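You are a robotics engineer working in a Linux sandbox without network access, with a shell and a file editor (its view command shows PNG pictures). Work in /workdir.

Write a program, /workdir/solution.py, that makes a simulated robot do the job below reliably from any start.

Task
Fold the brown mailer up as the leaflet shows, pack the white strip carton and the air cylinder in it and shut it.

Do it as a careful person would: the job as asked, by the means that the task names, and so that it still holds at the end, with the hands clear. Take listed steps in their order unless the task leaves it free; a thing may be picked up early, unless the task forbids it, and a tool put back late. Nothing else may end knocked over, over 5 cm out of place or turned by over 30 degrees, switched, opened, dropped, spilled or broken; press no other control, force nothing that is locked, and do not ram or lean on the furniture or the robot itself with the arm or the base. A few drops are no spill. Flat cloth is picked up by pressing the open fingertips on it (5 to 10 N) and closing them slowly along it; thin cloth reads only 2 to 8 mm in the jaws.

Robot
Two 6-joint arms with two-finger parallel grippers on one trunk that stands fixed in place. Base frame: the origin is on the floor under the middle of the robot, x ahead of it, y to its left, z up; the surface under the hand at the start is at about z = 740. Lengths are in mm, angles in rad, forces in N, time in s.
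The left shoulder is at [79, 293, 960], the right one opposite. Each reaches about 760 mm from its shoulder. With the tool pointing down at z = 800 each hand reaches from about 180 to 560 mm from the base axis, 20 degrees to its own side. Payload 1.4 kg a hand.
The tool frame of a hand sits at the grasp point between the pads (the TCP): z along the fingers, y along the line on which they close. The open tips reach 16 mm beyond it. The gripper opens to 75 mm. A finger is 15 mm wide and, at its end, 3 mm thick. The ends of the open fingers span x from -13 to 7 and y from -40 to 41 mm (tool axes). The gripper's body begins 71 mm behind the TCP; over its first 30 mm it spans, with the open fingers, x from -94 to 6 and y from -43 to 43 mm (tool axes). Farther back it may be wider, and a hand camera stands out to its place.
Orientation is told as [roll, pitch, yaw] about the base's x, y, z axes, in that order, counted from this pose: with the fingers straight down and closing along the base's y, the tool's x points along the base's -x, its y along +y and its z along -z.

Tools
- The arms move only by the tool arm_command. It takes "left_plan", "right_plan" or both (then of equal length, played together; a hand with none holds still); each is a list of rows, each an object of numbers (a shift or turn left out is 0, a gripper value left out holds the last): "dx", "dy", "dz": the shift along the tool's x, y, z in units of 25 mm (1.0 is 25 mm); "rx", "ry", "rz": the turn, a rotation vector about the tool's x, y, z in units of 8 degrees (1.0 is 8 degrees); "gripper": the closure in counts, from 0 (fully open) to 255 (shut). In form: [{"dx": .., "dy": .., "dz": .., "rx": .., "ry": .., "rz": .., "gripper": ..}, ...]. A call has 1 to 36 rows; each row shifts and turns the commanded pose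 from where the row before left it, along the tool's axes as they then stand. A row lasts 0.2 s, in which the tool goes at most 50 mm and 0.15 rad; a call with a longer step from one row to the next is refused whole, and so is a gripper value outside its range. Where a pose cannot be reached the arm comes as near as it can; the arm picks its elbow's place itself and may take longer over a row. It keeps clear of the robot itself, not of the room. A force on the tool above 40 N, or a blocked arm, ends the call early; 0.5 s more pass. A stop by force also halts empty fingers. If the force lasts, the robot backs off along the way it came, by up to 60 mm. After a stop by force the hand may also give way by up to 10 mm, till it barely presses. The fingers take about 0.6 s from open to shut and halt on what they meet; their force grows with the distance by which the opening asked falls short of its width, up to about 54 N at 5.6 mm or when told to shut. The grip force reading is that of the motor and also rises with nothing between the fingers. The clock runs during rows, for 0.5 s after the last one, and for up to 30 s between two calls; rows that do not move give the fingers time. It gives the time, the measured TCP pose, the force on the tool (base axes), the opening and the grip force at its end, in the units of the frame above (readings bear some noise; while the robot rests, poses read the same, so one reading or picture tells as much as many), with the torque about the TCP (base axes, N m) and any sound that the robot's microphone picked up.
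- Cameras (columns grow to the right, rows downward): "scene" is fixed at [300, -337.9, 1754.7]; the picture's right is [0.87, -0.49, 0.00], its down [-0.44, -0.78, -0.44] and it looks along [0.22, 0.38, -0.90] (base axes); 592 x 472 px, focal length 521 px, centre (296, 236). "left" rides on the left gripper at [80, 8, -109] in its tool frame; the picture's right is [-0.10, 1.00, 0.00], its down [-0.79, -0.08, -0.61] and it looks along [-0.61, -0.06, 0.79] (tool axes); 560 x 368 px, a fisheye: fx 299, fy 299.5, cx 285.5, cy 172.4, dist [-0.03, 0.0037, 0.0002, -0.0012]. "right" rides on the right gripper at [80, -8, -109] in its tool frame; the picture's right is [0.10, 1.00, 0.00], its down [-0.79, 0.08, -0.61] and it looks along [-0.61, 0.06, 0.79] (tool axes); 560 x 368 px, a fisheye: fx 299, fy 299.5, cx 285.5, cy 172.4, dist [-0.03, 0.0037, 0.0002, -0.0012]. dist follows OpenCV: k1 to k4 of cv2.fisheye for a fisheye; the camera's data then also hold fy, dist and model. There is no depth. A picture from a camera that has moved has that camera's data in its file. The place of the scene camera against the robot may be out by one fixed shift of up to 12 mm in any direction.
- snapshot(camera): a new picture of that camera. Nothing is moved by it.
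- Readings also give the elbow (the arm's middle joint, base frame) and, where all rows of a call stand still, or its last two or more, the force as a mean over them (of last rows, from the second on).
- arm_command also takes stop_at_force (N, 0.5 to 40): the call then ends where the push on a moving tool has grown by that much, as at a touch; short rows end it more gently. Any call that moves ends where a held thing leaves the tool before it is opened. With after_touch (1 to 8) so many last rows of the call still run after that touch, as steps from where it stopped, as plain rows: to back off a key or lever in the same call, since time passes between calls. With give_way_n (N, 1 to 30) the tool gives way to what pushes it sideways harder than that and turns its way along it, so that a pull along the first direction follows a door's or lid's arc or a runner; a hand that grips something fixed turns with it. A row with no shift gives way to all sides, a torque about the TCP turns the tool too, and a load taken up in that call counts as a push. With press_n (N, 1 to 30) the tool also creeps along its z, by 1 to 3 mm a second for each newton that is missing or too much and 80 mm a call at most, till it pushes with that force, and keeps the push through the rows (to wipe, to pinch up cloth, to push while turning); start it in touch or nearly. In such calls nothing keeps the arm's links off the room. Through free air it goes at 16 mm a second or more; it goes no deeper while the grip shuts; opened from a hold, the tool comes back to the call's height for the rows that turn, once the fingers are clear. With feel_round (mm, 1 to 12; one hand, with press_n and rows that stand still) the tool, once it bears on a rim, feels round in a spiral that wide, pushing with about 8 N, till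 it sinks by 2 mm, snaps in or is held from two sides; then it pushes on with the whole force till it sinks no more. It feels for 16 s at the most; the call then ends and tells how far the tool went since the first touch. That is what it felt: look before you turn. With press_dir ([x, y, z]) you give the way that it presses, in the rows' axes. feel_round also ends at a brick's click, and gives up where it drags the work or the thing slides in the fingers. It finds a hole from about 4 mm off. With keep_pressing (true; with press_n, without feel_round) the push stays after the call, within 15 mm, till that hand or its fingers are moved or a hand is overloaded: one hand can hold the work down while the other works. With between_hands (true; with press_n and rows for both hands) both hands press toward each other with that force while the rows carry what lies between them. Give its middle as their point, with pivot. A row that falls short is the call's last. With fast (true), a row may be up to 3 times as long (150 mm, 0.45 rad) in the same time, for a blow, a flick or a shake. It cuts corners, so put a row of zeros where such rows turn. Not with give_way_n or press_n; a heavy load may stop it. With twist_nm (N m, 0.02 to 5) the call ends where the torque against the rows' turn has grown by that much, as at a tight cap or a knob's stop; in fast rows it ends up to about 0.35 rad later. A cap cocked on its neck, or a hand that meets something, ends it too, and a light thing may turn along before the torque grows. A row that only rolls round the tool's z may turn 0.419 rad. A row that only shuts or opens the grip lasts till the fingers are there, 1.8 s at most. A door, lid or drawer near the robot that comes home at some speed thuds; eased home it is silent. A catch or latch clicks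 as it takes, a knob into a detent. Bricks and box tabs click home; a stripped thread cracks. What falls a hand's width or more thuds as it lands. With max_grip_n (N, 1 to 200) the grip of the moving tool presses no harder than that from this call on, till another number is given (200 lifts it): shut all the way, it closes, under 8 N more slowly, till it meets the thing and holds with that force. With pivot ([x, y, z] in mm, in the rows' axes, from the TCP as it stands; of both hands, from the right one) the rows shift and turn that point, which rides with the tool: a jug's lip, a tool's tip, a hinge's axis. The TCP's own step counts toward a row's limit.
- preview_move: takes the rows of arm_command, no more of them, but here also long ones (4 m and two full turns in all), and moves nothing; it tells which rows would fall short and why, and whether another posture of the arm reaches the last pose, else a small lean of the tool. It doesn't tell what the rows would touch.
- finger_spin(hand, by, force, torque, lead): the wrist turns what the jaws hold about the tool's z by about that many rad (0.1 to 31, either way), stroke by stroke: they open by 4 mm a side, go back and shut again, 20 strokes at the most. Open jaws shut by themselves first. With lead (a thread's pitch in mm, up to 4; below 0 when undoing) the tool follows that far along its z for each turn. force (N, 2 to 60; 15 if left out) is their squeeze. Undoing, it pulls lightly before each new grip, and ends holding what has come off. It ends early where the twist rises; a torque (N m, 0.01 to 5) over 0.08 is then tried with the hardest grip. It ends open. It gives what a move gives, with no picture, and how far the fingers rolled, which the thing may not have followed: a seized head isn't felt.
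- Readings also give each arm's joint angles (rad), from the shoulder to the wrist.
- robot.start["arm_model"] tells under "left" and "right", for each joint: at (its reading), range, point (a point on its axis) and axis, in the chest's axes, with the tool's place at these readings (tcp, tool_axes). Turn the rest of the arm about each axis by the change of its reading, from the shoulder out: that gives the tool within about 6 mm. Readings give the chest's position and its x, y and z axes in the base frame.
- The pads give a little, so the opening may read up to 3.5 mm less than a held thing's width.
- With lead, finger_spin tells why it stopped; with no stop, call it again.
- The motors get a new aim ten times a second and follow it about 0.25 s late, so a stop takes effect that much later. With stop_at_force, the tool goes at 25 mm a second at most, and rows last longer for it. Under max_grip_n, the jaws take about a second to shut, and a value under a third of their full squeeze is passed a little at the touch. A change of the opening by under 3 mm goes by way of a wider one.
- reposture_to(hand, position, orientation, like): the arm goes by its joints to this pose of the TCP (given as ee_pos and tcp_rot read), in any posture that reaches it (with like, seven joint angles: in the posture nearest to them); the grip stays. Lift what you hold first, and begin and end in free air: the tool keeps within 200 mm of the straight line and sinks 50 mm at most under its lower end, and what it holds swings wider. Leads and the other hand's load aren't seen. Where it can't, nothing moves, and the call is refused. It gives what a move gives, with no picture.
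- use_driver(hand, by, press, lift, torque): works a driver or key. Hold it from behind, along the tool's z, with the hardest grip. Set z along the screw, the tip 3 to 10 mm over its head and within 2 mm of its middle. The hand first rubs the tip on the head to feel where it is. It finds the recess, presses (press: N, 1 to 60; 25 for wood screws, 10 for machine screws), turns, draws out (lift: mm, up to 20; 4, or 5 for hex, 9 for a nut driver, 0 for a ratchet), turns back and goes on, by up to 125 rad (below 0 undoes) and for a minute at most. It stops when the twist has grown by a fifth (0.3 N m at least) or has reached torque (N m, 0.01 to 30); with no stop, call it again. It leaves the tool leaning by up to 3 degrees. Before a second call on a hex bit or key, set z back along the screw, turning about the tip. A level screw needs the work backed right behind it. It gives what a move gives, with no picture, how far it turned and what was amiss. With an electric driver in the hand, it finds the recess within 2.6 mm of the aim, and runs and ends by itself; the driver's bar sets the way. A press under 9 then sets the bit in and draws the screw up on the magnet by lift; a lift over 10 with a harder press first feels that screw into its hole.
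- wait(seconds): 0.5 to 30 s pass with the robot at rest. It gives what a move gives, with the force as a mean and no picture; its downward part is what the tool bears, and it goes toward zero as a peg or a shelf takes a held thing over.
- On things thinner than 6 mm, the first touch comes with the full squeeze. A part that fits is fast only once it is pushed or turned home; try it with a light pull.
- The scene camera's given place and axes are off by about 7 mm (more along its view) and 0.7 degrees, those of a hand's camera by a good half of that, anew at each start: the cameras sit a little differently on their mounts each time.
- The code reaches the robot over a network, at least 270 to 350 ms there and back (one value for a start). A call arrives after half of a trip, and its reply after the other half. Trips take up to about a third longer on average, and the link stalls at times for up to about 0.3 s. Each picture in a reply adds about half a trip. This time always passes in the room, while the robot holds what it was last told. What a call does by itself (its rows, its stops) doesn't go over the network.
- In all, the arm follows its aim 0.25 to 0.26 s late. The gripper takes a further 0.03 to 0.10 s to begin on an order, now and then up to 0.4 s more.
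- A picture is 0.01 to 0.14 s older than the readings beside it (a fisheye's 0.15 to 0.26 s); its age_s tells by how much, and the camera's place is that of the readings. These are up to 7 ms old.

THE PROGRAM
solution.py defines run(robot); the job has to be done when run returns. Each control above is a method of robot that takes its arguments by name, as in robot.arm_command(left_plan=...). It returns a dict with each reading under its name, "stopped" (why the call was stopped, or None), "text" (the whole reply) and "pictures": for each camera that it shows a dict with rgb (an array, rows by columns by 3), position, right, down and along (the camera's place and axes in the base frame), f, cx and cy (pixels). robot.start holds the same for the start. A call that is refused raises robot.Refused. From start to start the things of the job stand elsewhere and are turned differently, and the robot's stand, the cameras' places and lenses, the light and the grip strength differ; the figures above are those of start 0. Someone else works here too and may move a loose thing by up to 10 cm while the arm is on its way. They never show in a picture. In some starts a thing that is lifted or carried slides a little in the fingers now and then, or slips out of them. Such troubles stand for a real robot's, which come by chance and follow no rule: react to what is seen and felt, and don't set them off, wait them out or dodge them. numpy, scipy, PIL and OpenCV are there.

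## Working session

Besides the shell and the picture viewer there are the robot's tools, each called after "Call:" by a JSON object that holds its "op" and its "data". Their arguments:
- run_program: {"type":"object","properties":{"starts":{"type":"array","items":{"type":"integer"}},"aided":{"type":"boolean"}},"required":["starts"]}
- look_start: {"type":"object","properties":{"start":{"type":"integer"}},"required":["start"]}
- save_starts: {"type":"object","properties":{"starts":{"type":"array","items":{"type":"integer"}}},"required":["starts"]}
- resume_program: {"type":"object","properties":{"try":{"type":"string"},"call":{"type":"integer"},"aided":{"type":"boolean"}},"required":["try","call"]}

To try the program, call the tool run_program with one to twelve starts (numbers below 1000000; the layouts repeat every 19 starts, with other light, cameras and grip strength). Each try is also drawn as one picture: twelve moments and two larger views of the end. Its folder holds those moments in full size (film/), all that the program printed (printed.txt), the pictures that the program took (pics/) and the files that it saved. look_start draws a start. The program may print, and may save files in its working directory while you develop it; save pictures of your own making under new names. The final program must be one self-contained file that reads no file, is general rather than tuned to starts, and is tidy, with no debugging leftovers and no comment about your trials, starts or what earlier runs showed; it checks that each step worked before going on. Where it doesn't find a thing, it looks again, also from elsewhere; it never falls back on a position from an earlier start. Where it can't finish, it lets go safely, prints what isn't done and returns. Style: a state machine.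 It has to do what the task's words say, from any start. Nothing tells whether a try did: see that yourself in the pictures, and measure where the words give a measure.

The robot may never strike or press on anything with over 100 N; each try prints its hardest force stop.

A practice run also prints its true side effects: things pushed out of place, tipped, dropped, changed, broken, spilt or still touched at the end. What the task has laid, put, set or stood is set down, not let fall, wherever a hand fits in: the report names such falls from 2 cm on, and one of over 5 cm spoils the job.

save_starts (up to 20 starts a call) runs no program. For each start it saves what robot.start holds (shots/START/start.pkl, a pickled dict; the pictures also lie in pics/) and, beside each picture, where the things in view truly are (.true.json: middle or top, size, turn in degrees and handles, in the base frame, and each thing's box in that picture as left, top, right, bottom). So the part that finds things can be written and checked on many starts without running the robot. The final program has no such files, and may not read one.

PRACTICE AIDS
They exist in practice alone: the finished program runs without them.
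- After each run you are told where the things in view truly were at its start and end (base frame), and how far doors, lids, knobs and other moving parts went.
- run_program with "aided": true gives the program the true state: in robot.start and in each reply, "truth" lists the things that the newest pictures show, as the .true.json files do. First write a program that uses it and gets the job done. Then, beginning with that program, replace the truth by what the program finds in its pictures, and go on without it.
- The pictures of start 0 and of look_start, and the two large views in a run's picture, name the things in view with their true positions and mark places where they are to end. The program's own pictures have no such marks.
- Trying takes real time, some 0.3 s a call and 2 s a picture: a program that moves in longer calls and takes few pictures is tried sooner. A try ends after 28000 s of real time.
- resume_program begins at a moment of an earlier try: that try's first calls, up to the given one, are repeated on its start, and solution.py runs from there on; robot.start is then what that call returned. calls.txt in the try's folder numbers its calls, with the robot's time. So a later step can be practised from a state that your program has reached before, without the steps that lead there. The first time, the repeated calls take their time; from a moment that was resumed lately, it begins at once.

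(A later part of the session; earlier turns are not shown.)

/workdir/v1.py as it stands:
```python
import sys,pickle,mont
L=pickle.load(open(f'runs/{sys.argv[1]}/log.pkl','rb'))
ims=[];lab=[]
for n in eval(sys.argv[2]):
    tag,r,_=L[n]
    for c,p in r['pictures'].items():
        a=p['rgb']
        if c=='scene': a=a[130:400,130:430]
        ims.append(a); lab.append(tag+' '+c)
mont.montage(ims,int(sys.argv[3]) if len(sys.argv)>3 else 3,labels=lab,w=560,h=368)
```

```bash
cd /workdir && cat src/d_see.py
```

```text
# ---------------------------------------------------------------- the pictures

DESK = np.array([(x, y, TABLE) for x, y in [(260, -330), (420, -330), (570, -330), (570, 0), (570, 380), (420, 380), (260, 380), (260, 0)]])
FINGER_ENDS = np.array([[6, 39.3, 15.5], [6, -39.3, 15.5]])
HAND_BALLS = [(0, 38, 10, 12), (0, -38, 10, 12), (-15, 40, -22, 30), (-15, -40, -22, 30), (-15, 25, -65, 38), (-15, -25, -65, 38), (-68, 25, -65, 42),
              (-68, -25, -65, 42), (-45, 0, -120, 42), (-45, 0, -170, 42), (5, 0, -120, 16), (30, 0, -120, 16), (55, 0, -120, 16), (83, 0, -118, 27)]
HAND_SKIN = np.array([np.add(ball[:3], ball[3] * d) for ball in HAND_BALLS for d in np.vstack([np.eye(3), -np.eye(3)])])
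# What is printed on each item's top: its size, its blue patches and its dark patches (x0, x1, y0, y1, depth of shade).
PRINTS = {'carton': ((148, 42), [(-75, -52, -23, 23, 1)],
                     [(-75, -52, -23, 23, .3), (-44, 67, 4, 14, .8), (-44, 26, -13, -7, .3), (35, 64, -17, -3, .8)]),
          'cylinder': ((90, 30), [(-33, -25, -4, 4, 1), (25, 33, -4, 4, 1)],
                       [(-46, 46, -16, 16, .2), (-20, 20, -7, 7, 0), (-17, 17, -4, 4, .35), (-46, -38, -16, 16, 1), (38, 46, -16, 16, 1)])}


def make_rims(step=6):
    """Points along the outline of each panel as the blank lies flat: panel number, place and outward normal."""
    rims = []
    for k, (_, _, _, outline) in enumerate(PANELS.values()):
        corners = np.c_[outline, np.zeros(len(outline))]
        for a, b in zip(corners, np.roll(corners, -1, axis=0)):
            count = round(np.linalg.norm(b - a) / step)
            rims += [(k, a + (b - a) * (i + .5) / count, np.cross(unit(b - a), (0, 0, 1))) for i in range(count) if count > 1]
    return [np.array(column) for column in zip(*rims)]


RIM_PANEL, RIM_POINT, RIM_NORMAL = make_rims()


def placed(box, angles, panels, points):
    """Where points of the flat blank come to be, each on its panel."""
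    T = (box @ np.array(list(panel_poses(angles).values())))[panels]
    return np.einsum('nij,nj->ni', T[:, :3, :3], points) + T[:, :3, 3]


def sample(image, uv):
    uv = uv.astype(np.float32)
    return cv2.remap(image, uv[..., 0], uv[..., 1], cv2.INTER_LINEAR)


def white(pixels):
    """The colour of the bright pixels that are least brown."""
    pixels = pixels[pixels[:, 0] > .6 * np.percentile(pixels[:, 0], 85)]
    warmth = np.log(pixels[:, 0] / pixels[:, 2])
    return np.median(pixels[warmth < np.percentile(warmth, 10) + .12], axis=0).astype(np.float32)


def likeness(image, pattern, least):
    """Normalised correlation at each place, in which a contrast below `least` counts for little."""
    pattern = pattern - pattern.mean()
    mean = cv2.blur(image, pattern.shape[::-1])
    spread = np.maximum(cv2.blur(image * image, pattern.shape[::-1]) - mean * mean, 0) + least ** 2
    return np.maximum(cv2.filter2D(image, -1, pattern), 0) / np.sqrt(spread * pattern.size * (pattern ** 2).sum())


def paint(size, patches, grain):
    x, y = np.meshgrid(*[(np.arange(4 * n) + .5 - 2 * n) * grain / 4 for n in 2 * (np.array(size) / grain / 2).astype(int) + 1])
    image = np.zeros(x.shape, np.float32)
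    for x0, x1, y0, y1, shade in patches:
        image[(x0 < x) & (x < x1) & (y0 < y) & (y < y1)] = shade
    return cv2.resize(cv2.GaussianBlur(image, (0, 0), 6 / grain), None, fx=.25, fy=.25, interpolation=cv2.INTER_AREA)


class View:
    """A picture with its camera's pose. `card` is 1 where card shows, -1 where none does and 0 where in doubt."""

    def __init__(self, picture, T, limbs):
        self.picture, self.T, self.shape = picture, T, picture['rgb'].shape[:2]
        hidden = np.zeros(self.shape, np.uint8)
        for *centre, radius in limbs:
            P = apply(inv(T), centre)
            if P[2] > 1.5 * radius:
                cv2.circle(hidden, lens(picture, P).astype(int).tolist(), int(picture['f'] * (radius + 6) / P[2]), 1, -1)
        self.free = hidden == 0
        rgb = picture['rgb'].astype(np.float32) + 1
        desk, whole = rgb[(self.fill([self.pixels(DESK)]) > 0) & self.free], white(rgb.reshape(-1, 3))
        desk = white(desk) if len(desk) > 5000 else whole
        self.rgb = rgb / (desk if desk[0] / desk[2] < 1.2 * whole[0] / whole[2] else whole) + .04
        self.warmth = np.log(self.rgb[..., 0] / self.rgb[..., 2])
        card = np.clip((cv2.GaussianBlur(self.warmth, (0, 0), .7) - .2) / .12, -1, 1)
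        self.card = card * (self.free & np.where(card > 0, self.rgb[..., 0] > .2, self.rgb.max(-1) > .5))

    def pixels(self, P):
        return lens(self.picture, apply(inv(self.T), P))

    def fill(self, polygons):
        mask = np.zeros(self.shape, np.uint8)
        for uv in polygons:
            cv2.fillPoly(mask, [np.clip(uv * 16, -1e5, 1e5).astype(np.int32)], 1, shift=4)
        return mask

    def cover(self, box, angles):
        """The mailer's silhouette."""
        uv = self.pixels(placed(box, angles, OUTLINE_PANEL, OUTLINE_POINT))
        return self.fill(np.split(uv, np.flatnonzero(np.diff(OUTLINE_PANEL)) + 1))

    def rim(self, box, angles):
        """The points that make up the silhouette: their panels, places, pixels and outward normals in the picture."""
        at = lambda shift: self.pixels(placed(box, angles, RIM_PANEL, RIM_POINT + shift))
        uv = at(0)
        normal = (at(np.cross(RIM_NORMAL, (0, 0, 1))) - uv) @ [[0, -1], [1, 0]]
        normal *= (np.sign(((at(RIM_NORMAL) - uv) * normal).sum(1)) / (np.linalg.norm(normal, axis=1) + 1e-9))[:, None]
        face = (((at((0, 0, CARD)) - uv) * normal).sum(1) > 0)[:, None] * np.array([0, 0, CARD])
        uv = at(face)
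        covered = sample(self.cover(box, angles), uv[:, None] + normal[:, None] * np.array([-4, 2.5, 5])[:, None])
        keep = (covered == (1, 0, 0)).all(1)
        return RIM_PANEL[keep], (RIM_POINT + face)[keep], uv[keep], normal[keep]

    def shown(self, box, angles):
        """The share of the silhouette that no arm hides."""
        uv = self.rim(box, angles)[2]
        return len(uv) and sample(np.uint8(self.free), uv[None]).mean()

    def edges(self, box, angles, reach):
        """The same, with the pixels at which the card is seen to end, up to `reach` pixels away."""
        panels, points, uv, normal = self.rim(box, angles)
        if not len(uv):
            return panels, points, uv, normal
        steps = np.arange(-reach - 4, reach + 4.1, .5)
        line = uv[:, None] + normal[:, None] * steps[:, None]
        card, blue = sample(self.card, line), sample(np.ascontiguousarray(self.rgb[..., 2]), line)
        drop = ndimage.correlate1d(card, np.r_[np.ones(6), 0, -np.ones(6)] / 12)[:, 8:-8]
        i, j = np.arange(len(uv)), (drop - .1 * np.abs(steps[8:-8]) / reach).argmax(1) + 8
        rise = np.maximum(np.diff(blue[i[:, None], j[:, None] + np.arange(-5, 6)]), 0) ** 2
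        found = uv + normal * (steps[j] + rise @ np.arange(-2.25, 2.3, .5) / (rise.sum(1) + 1e-9))[:, None]
        keep = (card[i, j - 5] > .5) & (card[i, j + 5] < -.5) & (blue[i, j + 5] > 1.15 * blue[i, j - 5])
        return panels[keep], points[keep], found[keep], normal[keep]

    def search(self, layers, score, centre, reach, yaws, grain):
        """The pose on a level plane, near the centre, at which the score of the turned top view is highest."""
        half = int((reach + 80) / grain)
        steps = np.arange(-2 * half, 2 * half + 1) * grain / 2
        uv = self.pixels(np.dstack([*np.meshgrid(steps, steps), np.zeros((len(steps),) * 2)]) + centre)
        tops = [cv2.GaussianBlur(sample(layer.astype(np.float32), uv), (0, 0), .8) for layer in layers]
        near = np.hypot(*np.meshgrid(steps[::2], steps[::2])) < reach
        best = []
        for yaw in yaws:
            turn = 2 * rz(yaw)[:2, :2]
            warp = np.c_[turn, 2 * half - turn @ (half, half)]
            scores = near * score(*[cv2.warpAffine(top, warp, near.shape, flags=cv2.WARP_INVERSE_MAP | cv2.INTER_LINEAR) for top in tops])
            _, value, _, at = cv2.minMaxLoc(scores)
            best.append((value, *(centre + rz(yaw) @ np.r_[np.subtract(at, half), 0] * grain)[:2], yaw))
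        value, x, y, yaw = max(best)
        return value, on_table(x, y, yaw)

    def find_blank(self, grain=6):
        """The flat blank's rough pose, or None."""
        shape = np.zeros((91, 111), np.uint8)
        for _, _, _, outline in PANELS.values():
            cv2.fillPoly(shape, [(16 * (np.array(outline) / grain + (55, 45))).astype(np.int32)], 1, shift=4)
        pattern = 2 * shape.astype(np.float32) - cv2.dilate(shape, np.ones((9, 9)))
        score = lambda card: cv2.filter2D(card, -1, pattern / np.abs(pattern).sum(), borderType=cv2.BORDER_CONSTANT)
        value, T = self.search([self.card], score, (380, 0, TABLE), 480, range(0, 360, 4), grain)
        return T if value > .55 else None

    def find_item(self, name, near, reach, level=0):
        """How well the item's print is matched near a point of the table, and at which pose."""
        size, blue, dark = PRINTS[name]
        layers = [np.clip(-self.warmth - .08, 0, .6) * self.free, np.clip(1.2 - self.rgb[..., 2], 0, 1) * self.free]
        def best(centre, reach, yaws, grain):
            patterns = [paint(size, patches, grain) for patches in (blue, dark)]
            score = lambda a, b: np.sqrt(likeness(a, patterns[0], .03) * likeness(b, patterns[1], .05))
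            return self.search(layers, score, (*centre[:2], TABLE + level + ITEMS[name][2]), reach, yaws, grain)
        T = best(near, reach, range(0, 360, 10), 3)[1]
        return best(T[:3, 3], 26, yaw_of(T) + np.arange(-7.5, 7.6, 1.5), 1.25)

    def bare(self):
        """Where the picture shows bare table."""
        light = cv2.GaussianBlur(self.rgb.mean(-1), (0, 0), 1)
        rough = cv2.morphologyEx(light, cv2.MORPH_GRADIENT, np.ones((3, 3)))
        return ndimage.median_filter(self.free & (light > .6) & (rough < .07) & (cv2.blur(np.ptp(self.rgb, axis=-1), (3, 3)) < .12), 3)

    def finger_end(self, uv):
        """The pixel at which the dark finger ends that is expected near uv, or None."""
        x0, y0, zoom = int(uv[0]) - 28, int(uv[1]) - 24, 4
        grey = cv2.resize(self.rgb[y0:y0 + 60, x0:x0 + 56].max(-1), None, fx=zoom, fy=zoom, interpolation=cv2.INTER_CUBIC)
        dark, light = np.percentile(grey[-8 * zoom:], 10), np.percentile(grey[:30 * zoom], 20)
        for _ in range(2):
            blobs = ndimage.label(grey < (dark + light) / 2)[0]
            if light < 1.5 * dark + .08 or not blobs[-1].any():
                return None
            ys, xs = np.nonzero(blobs == np.bincount(blobs[-1][blobs[-1] > 0]).argmax())
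            top, xs = ys.min(), xs[ys < ys.min() + 3 * zoom]
            if top < 5 * zoom or np.ptp(xs) > 10 * zoom:
                return None
            light = np.median(grey[top - 4 * zoom:top - 2 * zoom, max(0, int(xs.mean()) - 3 * zoom):int(xs.mean()) + 3 * zoom])
        return np.array([x0 + (xs.mean() + .5) / zoom - .5, y0 + top / zoom - .5])


def make_outlines(step=30):
    points = [(k, (*p, CARD / 2)) for k, (_, _, _, outline) in enumerate(PANELS.values()) for a, b in zip(outline, outline[1:] + outline[:1])
              for p in np.linspace(a, b, math.ceil(math.dist(a, b) / step), endpoint=False)]
    return [np.array(column) for column in zip(*points)]


OUTLINE_PANEL, OUTLINE_POINT = make_outlines()


def settle(views, state, size, coarse=True):
    """Fits the mailer to the views. state(u) is its pose and its angles, for u within about 1 of zero.

    Gives u, its covariance, and the share of the visible outline that the picture bears out.
    """
    u = np.zeros(size)
    if coarse:
        def overlap(v):
            return sum((view.card * view.cover(*state(v))).sum() for view in views) - 15 * v @ v
        best = overlap(u)
        for step in (1, .5, .25, .12):
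            for _ in range(6):
                before = best
                for change in np.vstack([np.eye(size), -np.eye(size)]) * step:
                    value = overlap(u + change)
                    if value > best:
                        best, u = value, u + change
                if best == before:
                    break
    for reach in (10, 6, 4, 3):
        found = [(view, *view.edges(*state(u), reach)) for view in views]
        def misfit(v):
            box, angles = state(v)
            return np.concatenate([((view.pixels(placed(box, angles, panels, points)) - uv) * normal).sum(1)
                                   for view, panels, points, uv, normal in found])
        for _ in range(3):
            r = misfit(u)
            J = np.array([misfit(u + d) - r for d in 1e-3 * np.eye(size)]).T / 1e-3
            weight = .5 / (1 + (r / (reach / 4)) ** 2)
            covariance = np.linalg.inv(J.T * weight @ J + np.eye(size))
            u = u - covariance @ (J.T * weight @ r + u)
    visible = sum((np.abs(sample(view.card, (uv + 3 * normal)[None])) > .5).sum() for view in views
                  for _, _, uv, normal in [view.rim(*state(u))] if len(uv))
    return u, covariance, (np.abs(r) < 1.5).sum() / max(visible, 30)


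def sighting(view, box):
    """The flat blank's pose in the camera's axes and a square root of its weight, or None if it shows too little."""
    _, _, uv, normal = view.rim(box, {})
    if len(uv) < 40:
        return None
    card, centre = cv2.GaussianBlur(view.card, (0, 0), 3), np.array(view.shape[::-1]) / 2
    shifts = np.array([(x, y) for x in range(-54, 55, 3) for y in range(-54, 55, 3)])
    options = []
    for roll in range(-9, 10, 3):
        inside, outside = [centre + (uv + d * normal - centre) @ rz(roll)[:2, :2].T + shifts[:, None] for d in (-5, 5)]
        scores = (sample(card, inside) - sample(card, outside)).sum(1)
        options.append((scores.max(), roll, *shifts[scores.argmax()] / view.picture['f']))
    _, roll, right, down = max(options)
    X = pose(R=rot([-down, right, 0]) @ rz(roll)) @ inv(view.T) @ box
    sigma = np.array([20, 20, 20, .08, .08, .08])
    u, covariance, share = settle([view], lambda u: (view.T @ twist(u * sigma) @ X, {}), 6, coarse=False)
    covariance = covariance * np.outer(sigma, sigma) + np.diag([.5, .5, .5, .002, .002, .002]) ** 2
    return (twist(u * sigma) @ X, np.linalg.cholesky(np.linalg.inv(covariance)).T) if share > .6 else None


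class Floor:
    """A map of the table, in cells of 4 mm."""

    POINTS = np.dstack([*np.meshgrid(np.arange(0, 800, 4.), np.arange(-600, 600, 4.)), np.full((300, 200), TABLE)])

    @staticmethod
    def cells(*polygons):
        mask = np.zeros((300, 200), np.uint8)
        for P in polygons:
            cv2.fillPoly(mask, [((np.array(P)[:, :2] + (0, 600)) / 4).round().astype(np.int32)], 1)
        return mask > 0

    @staticmethod
    def at(cells, P):
        return sample(cells, (P[None, :, :2] + (0, 600)) / 4)[0]


class Eyes:
    """Takes pictures and finds out where the cameras and hands truly are."""

    def __init__(self, arms):
        self.arms = arms
        self.scene = cam_pose(arms.robot.start['pictures']['scene'])
        self.clutter = self.room = False
        self.wide, self.floor = None, np.float32(Floor.cells())

    def note_room(self, room):
        """Adds pixels of the scene camera that show the table, or the flat things of the job."""
        self.room = self.room | room
        self.wide = cv2.distanceTransform(np.uint8(self.room), cv2.DIST_L2, 3)

    def note_floor(self, view):
        """Adds the parts of the table that a hand's camera shows to be bare."""
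        bare = (self.floor > 0) | (sample(np.uint8(view.bare()), view.pixels(Floor.POINTS)) > 0)
        self.floor = cv2.distanceTransform(np.uint8(bare), cv2.DIST_L2, 3)

    def clear(self, P, margin=0):
        """Whether a camera has seen past these points, and so many of the scene camera's pixels round them."""
        pixels = lens(self.arms.robot.start['pictures']['scene'], apply(inv(self.scene), P))
        return np.maximum(sample(self.wide, pixels[None])[0], Floor.at(self.floor, P)) > margin + .5

    def risk(self, way):
        """A cost for how much of a hand would be low over the table where something may stand."""
        P = apply(way.T, HAND_SKIN)
        return .3 * np.clip(TABLE + 110 - P[:, 2], 0, 50) @ ~self.clear(P, 5)

    def limbs(self, hand):
        """Balls that cover an arm."""
        points = self.arms.model[hand].chain.frames(self.arms.joints(hand))[1]
        balls = [(*P, radius) for k, radius in ((1, 55), (2, 62), (3, 62), (4, 55)) for P in np.linspace(points[k], points[k + 1], 9)]
        return balls + [(*apply(self.arms.tool(hand), ball[:3]), ball[3]) for ball in HAND_BALLS]

    def shade(self, balls):
        """The share of the table that these balls hide from the scene camera."""
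        eye, balls = self.scene[:3, 3], np.array(balls)
        rays = [unit(np.subtract((x, y, TABLE), eye)) for x in range(200, 601, 25) for y in range(-400, 401, 25)]
        return np.mean([(np.linalg.norm(np.cross(balls[:, :3] - eye, ray), axis=1) < balls[:, 3]).any() for ray in rays])

    def look(self, camera):
        picture = self.arms.robot.snapshot(camera=camera)['pictures'][camera]
        limbs = [ball for h in HANDS if h != camera for ball in self.limbs(h)]
        if camera in HANDS:
            return View(picture, self.arms.tool(camera) @ self.arms.model[camera].camera(), limbs)
        view = View(picture, self.scene, limbs)
        view.card[self.clutter] = 0
        return view

    def calibrate(self, box, scene, shots):
        """Fits the errors of arms and cameras to shots (hand, joints, view) of the flat blank. Gives its pose."""
        models, given = self.arms.model, cam_pose(scene.picture)
        ends = {}
        for h in HANDS:
            views = [view for hand, _, view in shots if hand == h]
            for k, uv in enumerate(lens(views[0].picture, apply(inv(models[h].lens), FINGER_ENDS))):
                found = [end for view in views for end in [view.finger_end(uv)] if end is not None]
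                if found:
                    ends[h, k] = views[0].picture, np.median(found, axis=0)
        def unpack(u):
            errors = {h: ERROR_MEAN + ERROR_SIGMA * u[9 + 24 * k:33 + 24 * k] for k, h in enumerate(HANDS)}
            return box @ pose((50 * u[0], 50 * u[1], 0), rz(5 * u[2])), given @ twist(u[3:9] * [8, 8, 14, .012, .012, .012]), errors
        def misfit(u):
            blank, camera, errors = unpack(u)
            parts = [u] + [3 * (lens(picture, apply(inv(models[h].camera(errors[h])), FINGER_ENDS[k])) - uv) for (h, k), (picture, uv) in ends.items()]
            for h, q, load, (X, weight) in seen:
                E = inv(models[h].tool(q, errors[h], load) @ models[h].camera(errors[h]) if h else camera) @ blank @ inv(X)
                parts.append(weight @ np.r_[E[:3, 3], rotvec(E[:3, :3])])
            return np.concatenate(parts)
        u = np.zeros(57)
        for _ in range(2):
            seen = [(h, q, h and models[h].load(q), found) for h, q, view in [(None, None, scene)] + shots
                    for found in [sighting(view, unpack(u)[0])] if found]
            fit = least_squares(misfit, u, loss='soft_l1', f_scale=2, ftol=1e-3)
            u = fit.x
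            blank, scene.T, errors = unpack(u)
            for h, q, view in shots:
                view.T = models[h].tool(q, errors[h]) @ models[h].camera(errors[h])
        counts = [sum(s[0] == h for s in seen) for h in (None, *HANDS)]
        #% print('calibrate', counts, len(ends), 'cost %.0f' % fit.cost, 'prior %.0f' % (u @ u), 'worst %.1f' % np.abs(fit.fun[57:]).max())
        if counts[0] < 1 or min(counts[1:]) < 4 or fit.cost > 150:
            return None
        self.scene = scene.T
        self.clutter = cv2.dilate(((scene.card > 0) > cv2.dilate(scene.cover(blank, {}), np.ones((9, 9)))).astype(np.uint8), np.ones((5, 5))) > 0
        for h in HANDS:
            models[h].error = errors[h]
            self.arms.sync(h)
        return blank
```

```bash
cd /workdir && python3 v1.py 069_start224 "[6,9,12,15]" && awk '/def stand_aside/{f=1} /def clear_table|def look_round/{if(f&&c++>0)exit} f{print}' src/e_job.py | head -130
```

```text
    def stand_aside(self):
        """Takes the hands up over the lid, and then out of the scene camera's view of the table."""
        for h in HANDS:
            way = self.arms.way[h].by_tip()
            if gap(way.T, ASIDE[h].T)[0] > 30:
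                x, y, z = way.P
                straight = [way.but(P=(x, y, top)) for top in np.arange(TABLE + 260, z, -30)]
                tilted = [way.but(P=(max(x, 300), y, max(z, TABLE + 260)), R=ry(-tilt) @ way.R) for tilt in (0, 15, 30)]
                first = next((up for up in straight if self.arms.reaches(h, up)), way)
                self.arms.go({h: [first, next((up for up in tilted if self.arms.reaches(h, up)), first)]})
                self.arms.travel(h, ASIDE[h])

    def viewpoint(self, hand, R, taken):
        """A way, far from those taken, from which the hand's camera sees much of the flat blank."""
        def worth(way):
            P = apply(inv(way.T @ self.arms.model[hand].lens) @ self.box, OUTLINE_POINT)
            pixels = np.abs(lens(self.arms.robot.start['pictures'][hand], P) - (280, 160))
            seen = (pixels < (250, 140)).all(1) & (np.linalg.norm(P, axis=1) < 450)
            return seen.sum() + .2 * min([np.linalg.norm(way.P - other.P) for other in taken] + [150])
        ways = [Way(P, R).sided(hand) for P in itertools.product(range(280, 461, 45), range(-100, 261, 45), (815, 880))]
        return next(way for way in sorted(ways, key=worth, reverse=True) if self.arms.reaches(hand, way, 20))

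    def survey(self):
        """Finds the blank and, by views of it, the errors of the arms and the cameras."""
        for scene in self.overviews():
            box = scene.find_blank()
            if box is not None:
                break
        else:
            raise Trouble('the blank was not found')
        self.box, shots = box, []
        for h in HANDS:
            ways = []
            for stance in ((0, -90, 30), (0, -55, 0), (50, -10, 0), (55, 0, 25), (15, 0, 25), (10, 55, 0), (0, 0, 0)):
                ways.append(self.viewpoint(h, lean(*stance), ways))
                self.arms.travel(h, ways[-1], rest=2)
                view = self.eyes.look(h)
                shots.append((h, self.arms.joints(h), view))
            self.arms.travel(h, ASIDE[h])
        box = self.eyes.calibrate(box, scene, shots)
        if box is None:
            raise Trouble('the views of the blank do not agree')
        self.box = box
        #% self.arms.robot.gauge(self)
        return 'clear_table'

    def find(self, name):
        """Looks for an item all over the table: with the scene camera, then with the hand's camera."""
        for view in self.overviews():
            self.eyes.note_room(view.bare() | ndimage.binary_dilation(view.cover(self.box, self.angles), iterations=4))
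            value, place = view.find_item(name, (450, 200 * SIGN[ITEM_HAND[name]]), 400)
            #% self.arms.robot.compare_item(name, value, place)
            if value > MATCH:
                break
        else:
            place = self.scan(name)
        self.items[name] = place
        self.eyes.note_room(ndimage.binary_dilation(view.fill([view.pixels(apply(place, footprint(name, 22)))]), iterations=4))

    def scan(self, name):
        """An item's pose, sought with its hand's camera from high over the table."""
        hand = ITEM_HAND[name]
        for way in (way.sided(hand) for way in SCANS):
            self.arms.travel(hand, way, rest=1)
            place = self.look_at(name, way.P + 130 * unit(-way.R[:, 0] * (1, 1, 0)), 220)
            if place is not None:
                return place
        raise Trouble(f'the {name} was not found')

    def fits(self, way):
        """Whether a hand stays clear of the mailer's side walls and its lid, once they stand."""
        x, y, z = apply(inv(self.box) @ way.T, np.vstack([HAND_EDGES, HAND_CORNERS])).T
        walls = (np.abs(x) < 65) & (np.abs(np.abs(y) - 100) < 12) & (z < 74)
        lid = (x > 55) & (np.abs(y) < 150) & (z < 240)
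        return 'left outer' not in self.angles or not (walls | lid).any()

    def corners(self, name):
        """An item's corners in the mailer's frame."""
        return apply(inv(self.box) @ self.items[name], footprint(name))

    def inside(self, name):
        return bool((np.abs(self.corners(name)[:, :2] - (5, 0)) < (70, 104)).all())

    def holds(self, name, goals):
        """The easiest grip on an item (in its own frame), with the hand's way at one of the goals (cost, pose).

        A hand that is rolled to one side reaches farther that way. The item then settles square between the jaws.
        """
        hand, place, (length, width, _) = ITEM_HAND[name], self.items[name], ITEMS[name]
        shifts, side = (length / 2 - 22) * np.linspace(-1, 1, 5), math.degrees(math.asin(11 / width))
        free = lambda *ways: all(self.fits(way) and self.arms.reaches(hand, way, 23, .72) for way in ways)
        risk = lambda grip: sum(self.eyes.risk(way.moved(place)) for way in (grip, grip.shifted(z=45).toward(over(grip), .5)))
        takes = [(abs(shift) + abs(tilt) + 40 * abs(k) + risk(rolled), square, rolled)
                 for heading, shift, tilt, k in itertools.product((0, 180), shifts, (0, 15, -15, 30, -30, 42), (0, 1, -1))
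                 for square in [Way((shift, 0, 7), aim(heading, tilt))] for rolled in [square.but(R=rx(k * side) @ square.R)]]
        best = Hold(math.inf, None, None, None, None)
        for cost, square, rolled in sorted(takes, key=cheapest):
            if cost >= best.cost or not free(rolled.moved(place), rolled.moved(place).shifted(z=45)):
                continue
            lookouts = (over(rolled, tilt).moved(place) for tilt in (0, 15, -15, 30, -30))
            lookout = next(filter(free, lookouts), None)
            holds = [Hold(cost + more + self.eyes.risk(end), lookout, rolled, end, goal) for more, goal in goals if lookout and cost + more < best.cost
                     for turn in (0, 180) for end in [square.moved(goal @ pose(R=rz(turn)))]]
            best = next((hold for hold in sorted(holds, key=cheapest) if hold.cost < best.cost and free(hold.end, hold.end.shifted(z=85))), best)
        return best

    def look_at(self, name, near, reach, level=0):
        """An item's pose as its hand's camera sees it near a point, or None."""
        value, place = self.eyes.look(ITEM_HAND[name]).find_item(name, near, reach, level)
        #% self.arms.robot.compare_item(name, value, place)
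        return place if value > (MATCH_INSIDE if level else MATCH) else None

    def pick(self, name, goals):
        """Takes an item for one of the goals. Gives the hand's ways at both places, and that goal."""
        hand, width = ITEM_HAND[name], ITEMS[name][1]
        for attempt in range(6):
            place = self.items[name]
            _, lookout, grip, end, goal = self.holds(name, goals)
            if grip is None:
                raise Trouble(f'the {name} lies out of reach')
            self.arms.travel(hand, lookout, rest=1)
            seen = self.look_at(name, place[:3, 3], 110)
            if seen is not None:
                self.items[name] = seen @ pose(R=rz(180 * (abs(yaw_of(inv(place) @ seen)) > 90)))
                if gap(place, self.items[name])[0] > 20 or gap(place, self.items[name])[1] > .17:
                    continue
            elif attempt % 3 < 2:
                self.find(name)
                continue
            start, wide = grip.moved(self.items[name]), width + 22 if abs(grip.R[1, 2]) > .1 else OPEN
```

View /workdir/pics/m.png

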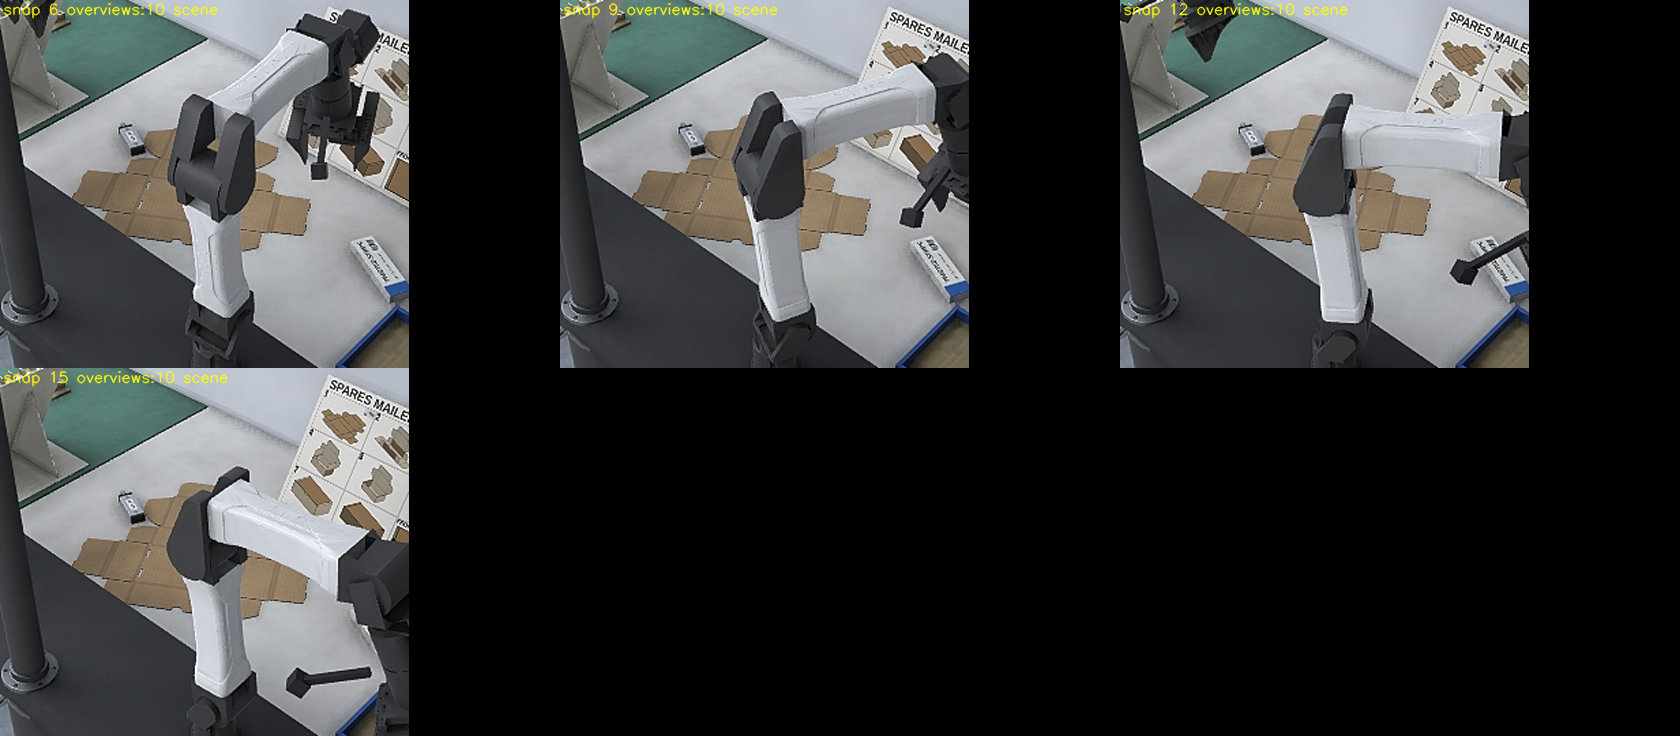

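```bash
cd /workdir && sed -n 1,60p src/e_job.py | cut -c1-220; grep -n "def overviews" -A32 src/e_job.py | cut -c1-220
```

```text
# ---------------------------------------------------------------- the job

SIDEWAYS = (340, -55, 90)      # where the mailer lies while its front and back walls are raised
STRAIGHT = (374, 10, 0)        # and where it stands from then on
COLUMN = 102                   # how far the blank keeps from the robot's axis
WORK_AREA = [(100, -130), (300, -315), (465, -315), (570, -265), (575, -205), (790, -205), (790, 235), (574, 235), (570, 285), (470, 345), (325, 345), (100, 130)]
PARKS = {'carton': (555, -300), 'cylinder': (535, 340)}
STOPOVERS = {'carton': (400, -240), 'cylinder': (400, 280)}
SCANS = [Way((x, y, TABLE + 265), ry(-12) @ aim(heading), width=OPEN)
         for x, y, heading in ((420, 330, 0), (320, 330, 0), (320, 270, 70), (370, 60, 70), (370, 120, 0))]
ASIDE = {'left': Way((300, 410, 1045), aim(0, 22), width=OPEN), 'right': Way((230, -540, 1045), aim(-40, 22), width=OPEN)}
SWINGS = {'left': (0, 30, 60, -30), 'right': (0, -30, 30, 60)}      # how far an arm may swing from there
CLOSE_UP = Way((330, 220, TABLE + 265), ry(-6) @ aim(-62, 19), width=OPEN)
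BESIDE = Way((-45, 200, 130), lean(20, 0, 15))
SIDE_VIEW = Way((-20, 200, 110), lean(50, -90), width=OPEN)
BY_FLAP = Way((15, 200, 225), lean(40, 80, 15), width=50)
OVER_LID = [Way((-25, 170, 110), lean(25), width=0), Way((-40, 170, 215), lean(10, 0, 20)), Way((-20, 120, 258), lean(10, 0, 35)), Way((10, 0, 258), lean(20, 0, 35))]
# Where each item is set down in the mailer, and how far forward it may end.
# It is set down aslant, for the wrist to clear the lid.
PACKING = {'carton': (pose((8, 5, CARD + 4), ry(-10) @ rz(90)), 1), 'cylinder': (pose((-18, 0, CARD + 1.5), ry(-5) @ rz(90)), -48)}
BEND = 110                     # how far the left hand turns the tuck flap
WEDGE = 28                     # how far from the flap's crease a jaw bears on the lid
WEDGE_FLAP = 113               # the flap's angle from which on it stays between the jaws
WEDGE_TILT = 115               # the lid's angle at which that hand is upright
SKID = 6                       # how far the mailer slides back while its flap is bent
MATCH = .72                    # how well an item's print has to be matched
MATCH_INSIDE = .55             # the same in the shade of the mailer's walls
FIT = .7                       # how much of the mailer's outline has to be borne out
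CLEARLY = 70                   # how many more pixels a less likely outcome has to explain
PINCH = 0.3                    # the opening to ask for on card
VISITS = 10                    # how often a state is entered at most
STATES = ['survey', 'clear_table', 'turn_blank', 'crease_back', 'crease_front', 'back_wall', 'front_wall', 'turn_back',
          'ears right', 'ears left', 'square', 'crease_side left', 'roll_side left', 'crease_side right', 'roll_side right',
          'pack carton', 'pack cylinder', 'wing left', 'wing right', 'tuck', 'shut']
Fit = collections.namedtuple('Fit', 'overlap share box angles')
Hold = collections.namedtuple('Hold', 'cost lookout grip end goal')
FRONT, BACK, SIDE = (59, 121.5), (59, 122, 237, 293), (103.4, 166.4, 173.2, 234.7)


def on_wall(x, hinge, angle, r, R, push=0, off=3, **rest):
    """The fingertip on the outside of a wall that stands at that angle on the crease y = hinge."""
    along = np.array([0, cosd(angle), sind(angle)])
    out = np.array([0, sind(angle), -cosd(angle)])
    return Way((x, hinge, CARD / 2) + r * along + off * out, R, push=-push * out, **rest)


def on_panel(name, point, angles, R, push=0, off=3, **rest):
    """The fingertip on the outside of a panel, at a point that is told as the blank lies flat."""
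    T = panel_poses(angles)[name]
    return Way(apply(T, (*point, -off)), R, push=push * T[:3, 2], **rest)


def by_edge(x, creases, angles, deep=18, tilt=0, pull=0, down=0, width=PINCH):
    """The jaws on the free edge of a strip of panels; its creases and, last, its edge lie flat at the given y."""
    P, turned = np.array([x, creases[0], CARD / 2]), 0
    for angle, length in zip(angles, np.diff(creases)):
        turned += angle
        along = np.array([0, cosd(turned), sind(turned)])
193:    def overviews(self):
194-        """Pictures of the scene camera with the arms swung to ever other places, first to where they hide least."""
195-        self.stand_aside()
196-        swing = lambda h, deg: about(self.arms.model[h].root[:3, 3], (0, 0, 1), deg)
197-        balls = {h: np.array(self.eyes.limbs(h)) for h in HANDS}
198-        shade = lambda h, deg: self.eyes.shade(np.c_[apply(swing(h, deg), balls[h][:, :3]), balls[h][:, 3]]) + abs(deg) / 1000
199-        for degs in zip(*[sorted(SWINGS[h], key=functools.partial(shade, h)) for h in HANDS]):
200-            arcs = {h: [ASIDE[h].moved(swing(h, s * deg)) for s in (0, .5, 1)] for h, deg in zip(HANDS, degs) if deg}
201-            if arcs:
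202-                self.arms.go(arcs, rest=1)
203-            view = self.eyes.look('scene')
204-            if arcs:
205-                self.arms.go({h: arc[::-1] for h, arc in arcs.items()})
206-            yield view
207-
208-    def other_views(self):
209-        """Pictures of the mailer with the arms away, then from each hand, then with the arms elsewhere."""
210-        overviews = self.overviews()
211-        yield next(overviews)
212-        for h in HANDS:
213-            self.arms.travel(h, CLOSE_UP.sided(h), rest=1)
214-            view = self.eyes.look(h)
215-            self.arms.travel(h, ASIDE[h])
216-            yield view
217-        yield from overviews
218-
219-    def let_go(self):
220-        """Opens jaws that may hold the card, backs the hands out along their fingers and stands aside."""
221-        for h in HANDS:
222-            way = self.arms.way[h].by_tip().but(width=OPEN * (self.arms.width(h) > 1))
223-            back = way.but(P=way.P - 45 * way.R[:, 2])
224-            if way.P[2] < TABLE + 240:
225-                self.arms.go({h: [way, back if self.arms.reaches(h, back) else way]}, step=12, max_grip_n=200)
```

```bash
cd /workdir && cat rp.py; grep -n "    def " src/e_job.py | cut -c1-150
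```

```text
"""replay helpers: a Job as it stood at a logged call"""
from plan import *
import solution as SOL, functools
@functools.lru_cache(3)
def log(run): return pickle.load(open(f'/workdir/runs/{run}/log.pkl','rb'))
def at(run, n, check=False):
    L=log(run); tag,r,info=L[n]
    class R(Fake):
        def __init__(s): s.start=L[0][1]; s.r=dict(r); s.r['stopped']=None; s.r['text']=''
        def snapshot(s,camera): return s.r
    job=Job(R()); a=job.arms; a.reading=job.arms.robot.r
    for h in HANDS: a.model[h].error=info['err'][h].copy(); a.sync(h)
    job.eyes.scene=info['scene']; job.box=info['box'].copy(); job.angles=dict(info['angles'])
    if check:
        a.__class__=Check; err={h:a.model[h].error for h in HANDS}; a.setup(job); a.ang=dict(job.angles)
        for h in HANDS: a.model[h].error=err[h]; a.w[h]=r[h+'_width']
    return job
def clutter(run):
    L=log(run); k=next(k for k,l in enumerate(L) if l[0].startswith('snap') and 'scene' in l[1]['pictures']); c=next(l[2] for l in L[1:] if l[2]['G'] is not None)
    j=at(run,k); j.eyes.scene=c['scene']; v=j.eyes.look('scene')
    return cv2.dilate(((v.card > 0) > cv2.dilate(v.cover(c['box'], {}), np.ones((9, 9)))).astype(np.uint8), np.ones((5, 5))) > 0
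87:    def __init__(self, robot):
94:    def work(self):
116:    def step(self, state):
121:    def frame(self):
125:    def move(self, paths, **how):
129:    def press(self, hand, way, force=16, drag=0):
132:    def firmly(self, hand, ways, axes=(1, 1, 1), more=(0, 0, 0), **how):
143:    def here(self, hand):
146:    def expect(self, *outcomes):
150:    def fit(self, view, angles, loose, shift, turn):
162:    def judge(self, view, shift, turn, scale):
172:    def see(self, shift=10, turn=3):
188:    def moved_to(self, box):
193:    def overviews(self):
208:    def other_views(self):
219:    def let_go(self):
229:    def stand_aside(self):
241:    def viewpoint(self, hand, R, taken):
243:        def worth(way):
251:    def survey(self):
275:    def find(self, name):
288:    def scan(self, name):
298:    def fits(self, way):
305:    def corners(self, name):
309:    def inside(self, name):
312:    def holds(self, name, goals):
335:    def look_at(self, name, near, reach, level=0):
341:    def pick(self, name, goals):
368:    def set_down(self, name, way, room):
375:    def carrying_height(self, name, start, stop):
384:    def beside_wing(self, name, end):
389:    def transfer(self, name, goals, packing=False):
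416:    def clear_table(self):
431:    def find_room(self, name, needed):
445:    def parking(self, name, needed, near):
455:    def handy(self, hand, spot):
460:    def drag(self, goal):
488:    def lies_at(self, goal, tries):
493:    def turn_blank(self):
504:    def pinch(self, hand, grip, wide=50):
513:    def scoop(self, hand, y, z, grip):
524:    def take_edge(self, hand, names, creases, lifted, grip):
557:    def pin_from_front(self):
565:    def crease_back(self):
581:    def check_pinch(self, hand):
585:    def crease_front(self):
610:    def draw_forward(self, far):
620:    def back_wall(self):
647:    def front_wall(self):
677:    def slide(self, goal, heading=90):
692:    def turn_back(self):
707:    def rise(self, *hands):
716:    def review(self):
721:    def ready(self, room=32):
732:    def hold(self, hand, x=-14, z=CARD):
738:    def front_ear(self, hand):
749:    def back_ear(self, hand):
761:    def raise_front(self, hand):
777:    def square(self):
796:    def ears(self, hand):
815:    def crease_side(self, hand):
843:    def roll_side(self, hand):
850:        def lead(outer, bend, out, tilt, inward=0, down=0, width=None, off=2):
874:    def latch(self, hand):
894:    def bring_near(self, name, goals):
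913:    def finger(self, hand, x, y, z, width=0, back=8):
917:    def shift(self, name):
933:    def push_back(self, name):
943:    def pack(self, name):
969:    def wing(self, hand):
971:        def lead(angle, push=0, off=2, width=None):
994:    def lid(self):
998:    def lid_pose(self, lid, flap=None):
1002:    def flap_grip(self, lid, flap, push=0, out=0, width=0):
1007:    def wedge_grip(self, lid, width, along=0, down=0, tilt=None):
1013:    def bend_flap(self, lid):
1027:    def see_flap(self, lid, flap):
1033:    def finish_bend(self, lid):
1044:    def flap_in_jaws(self, lid):
1052:    def take_wedge(self, lid):
1077:    def lower_wedge(self, width):
1090:    def tuck(self):
1112:    def press_lid(self, width, seconds):
1120:    def lid_is_down(self):
1125:        def state(u):
1134:    def shut(self):
```

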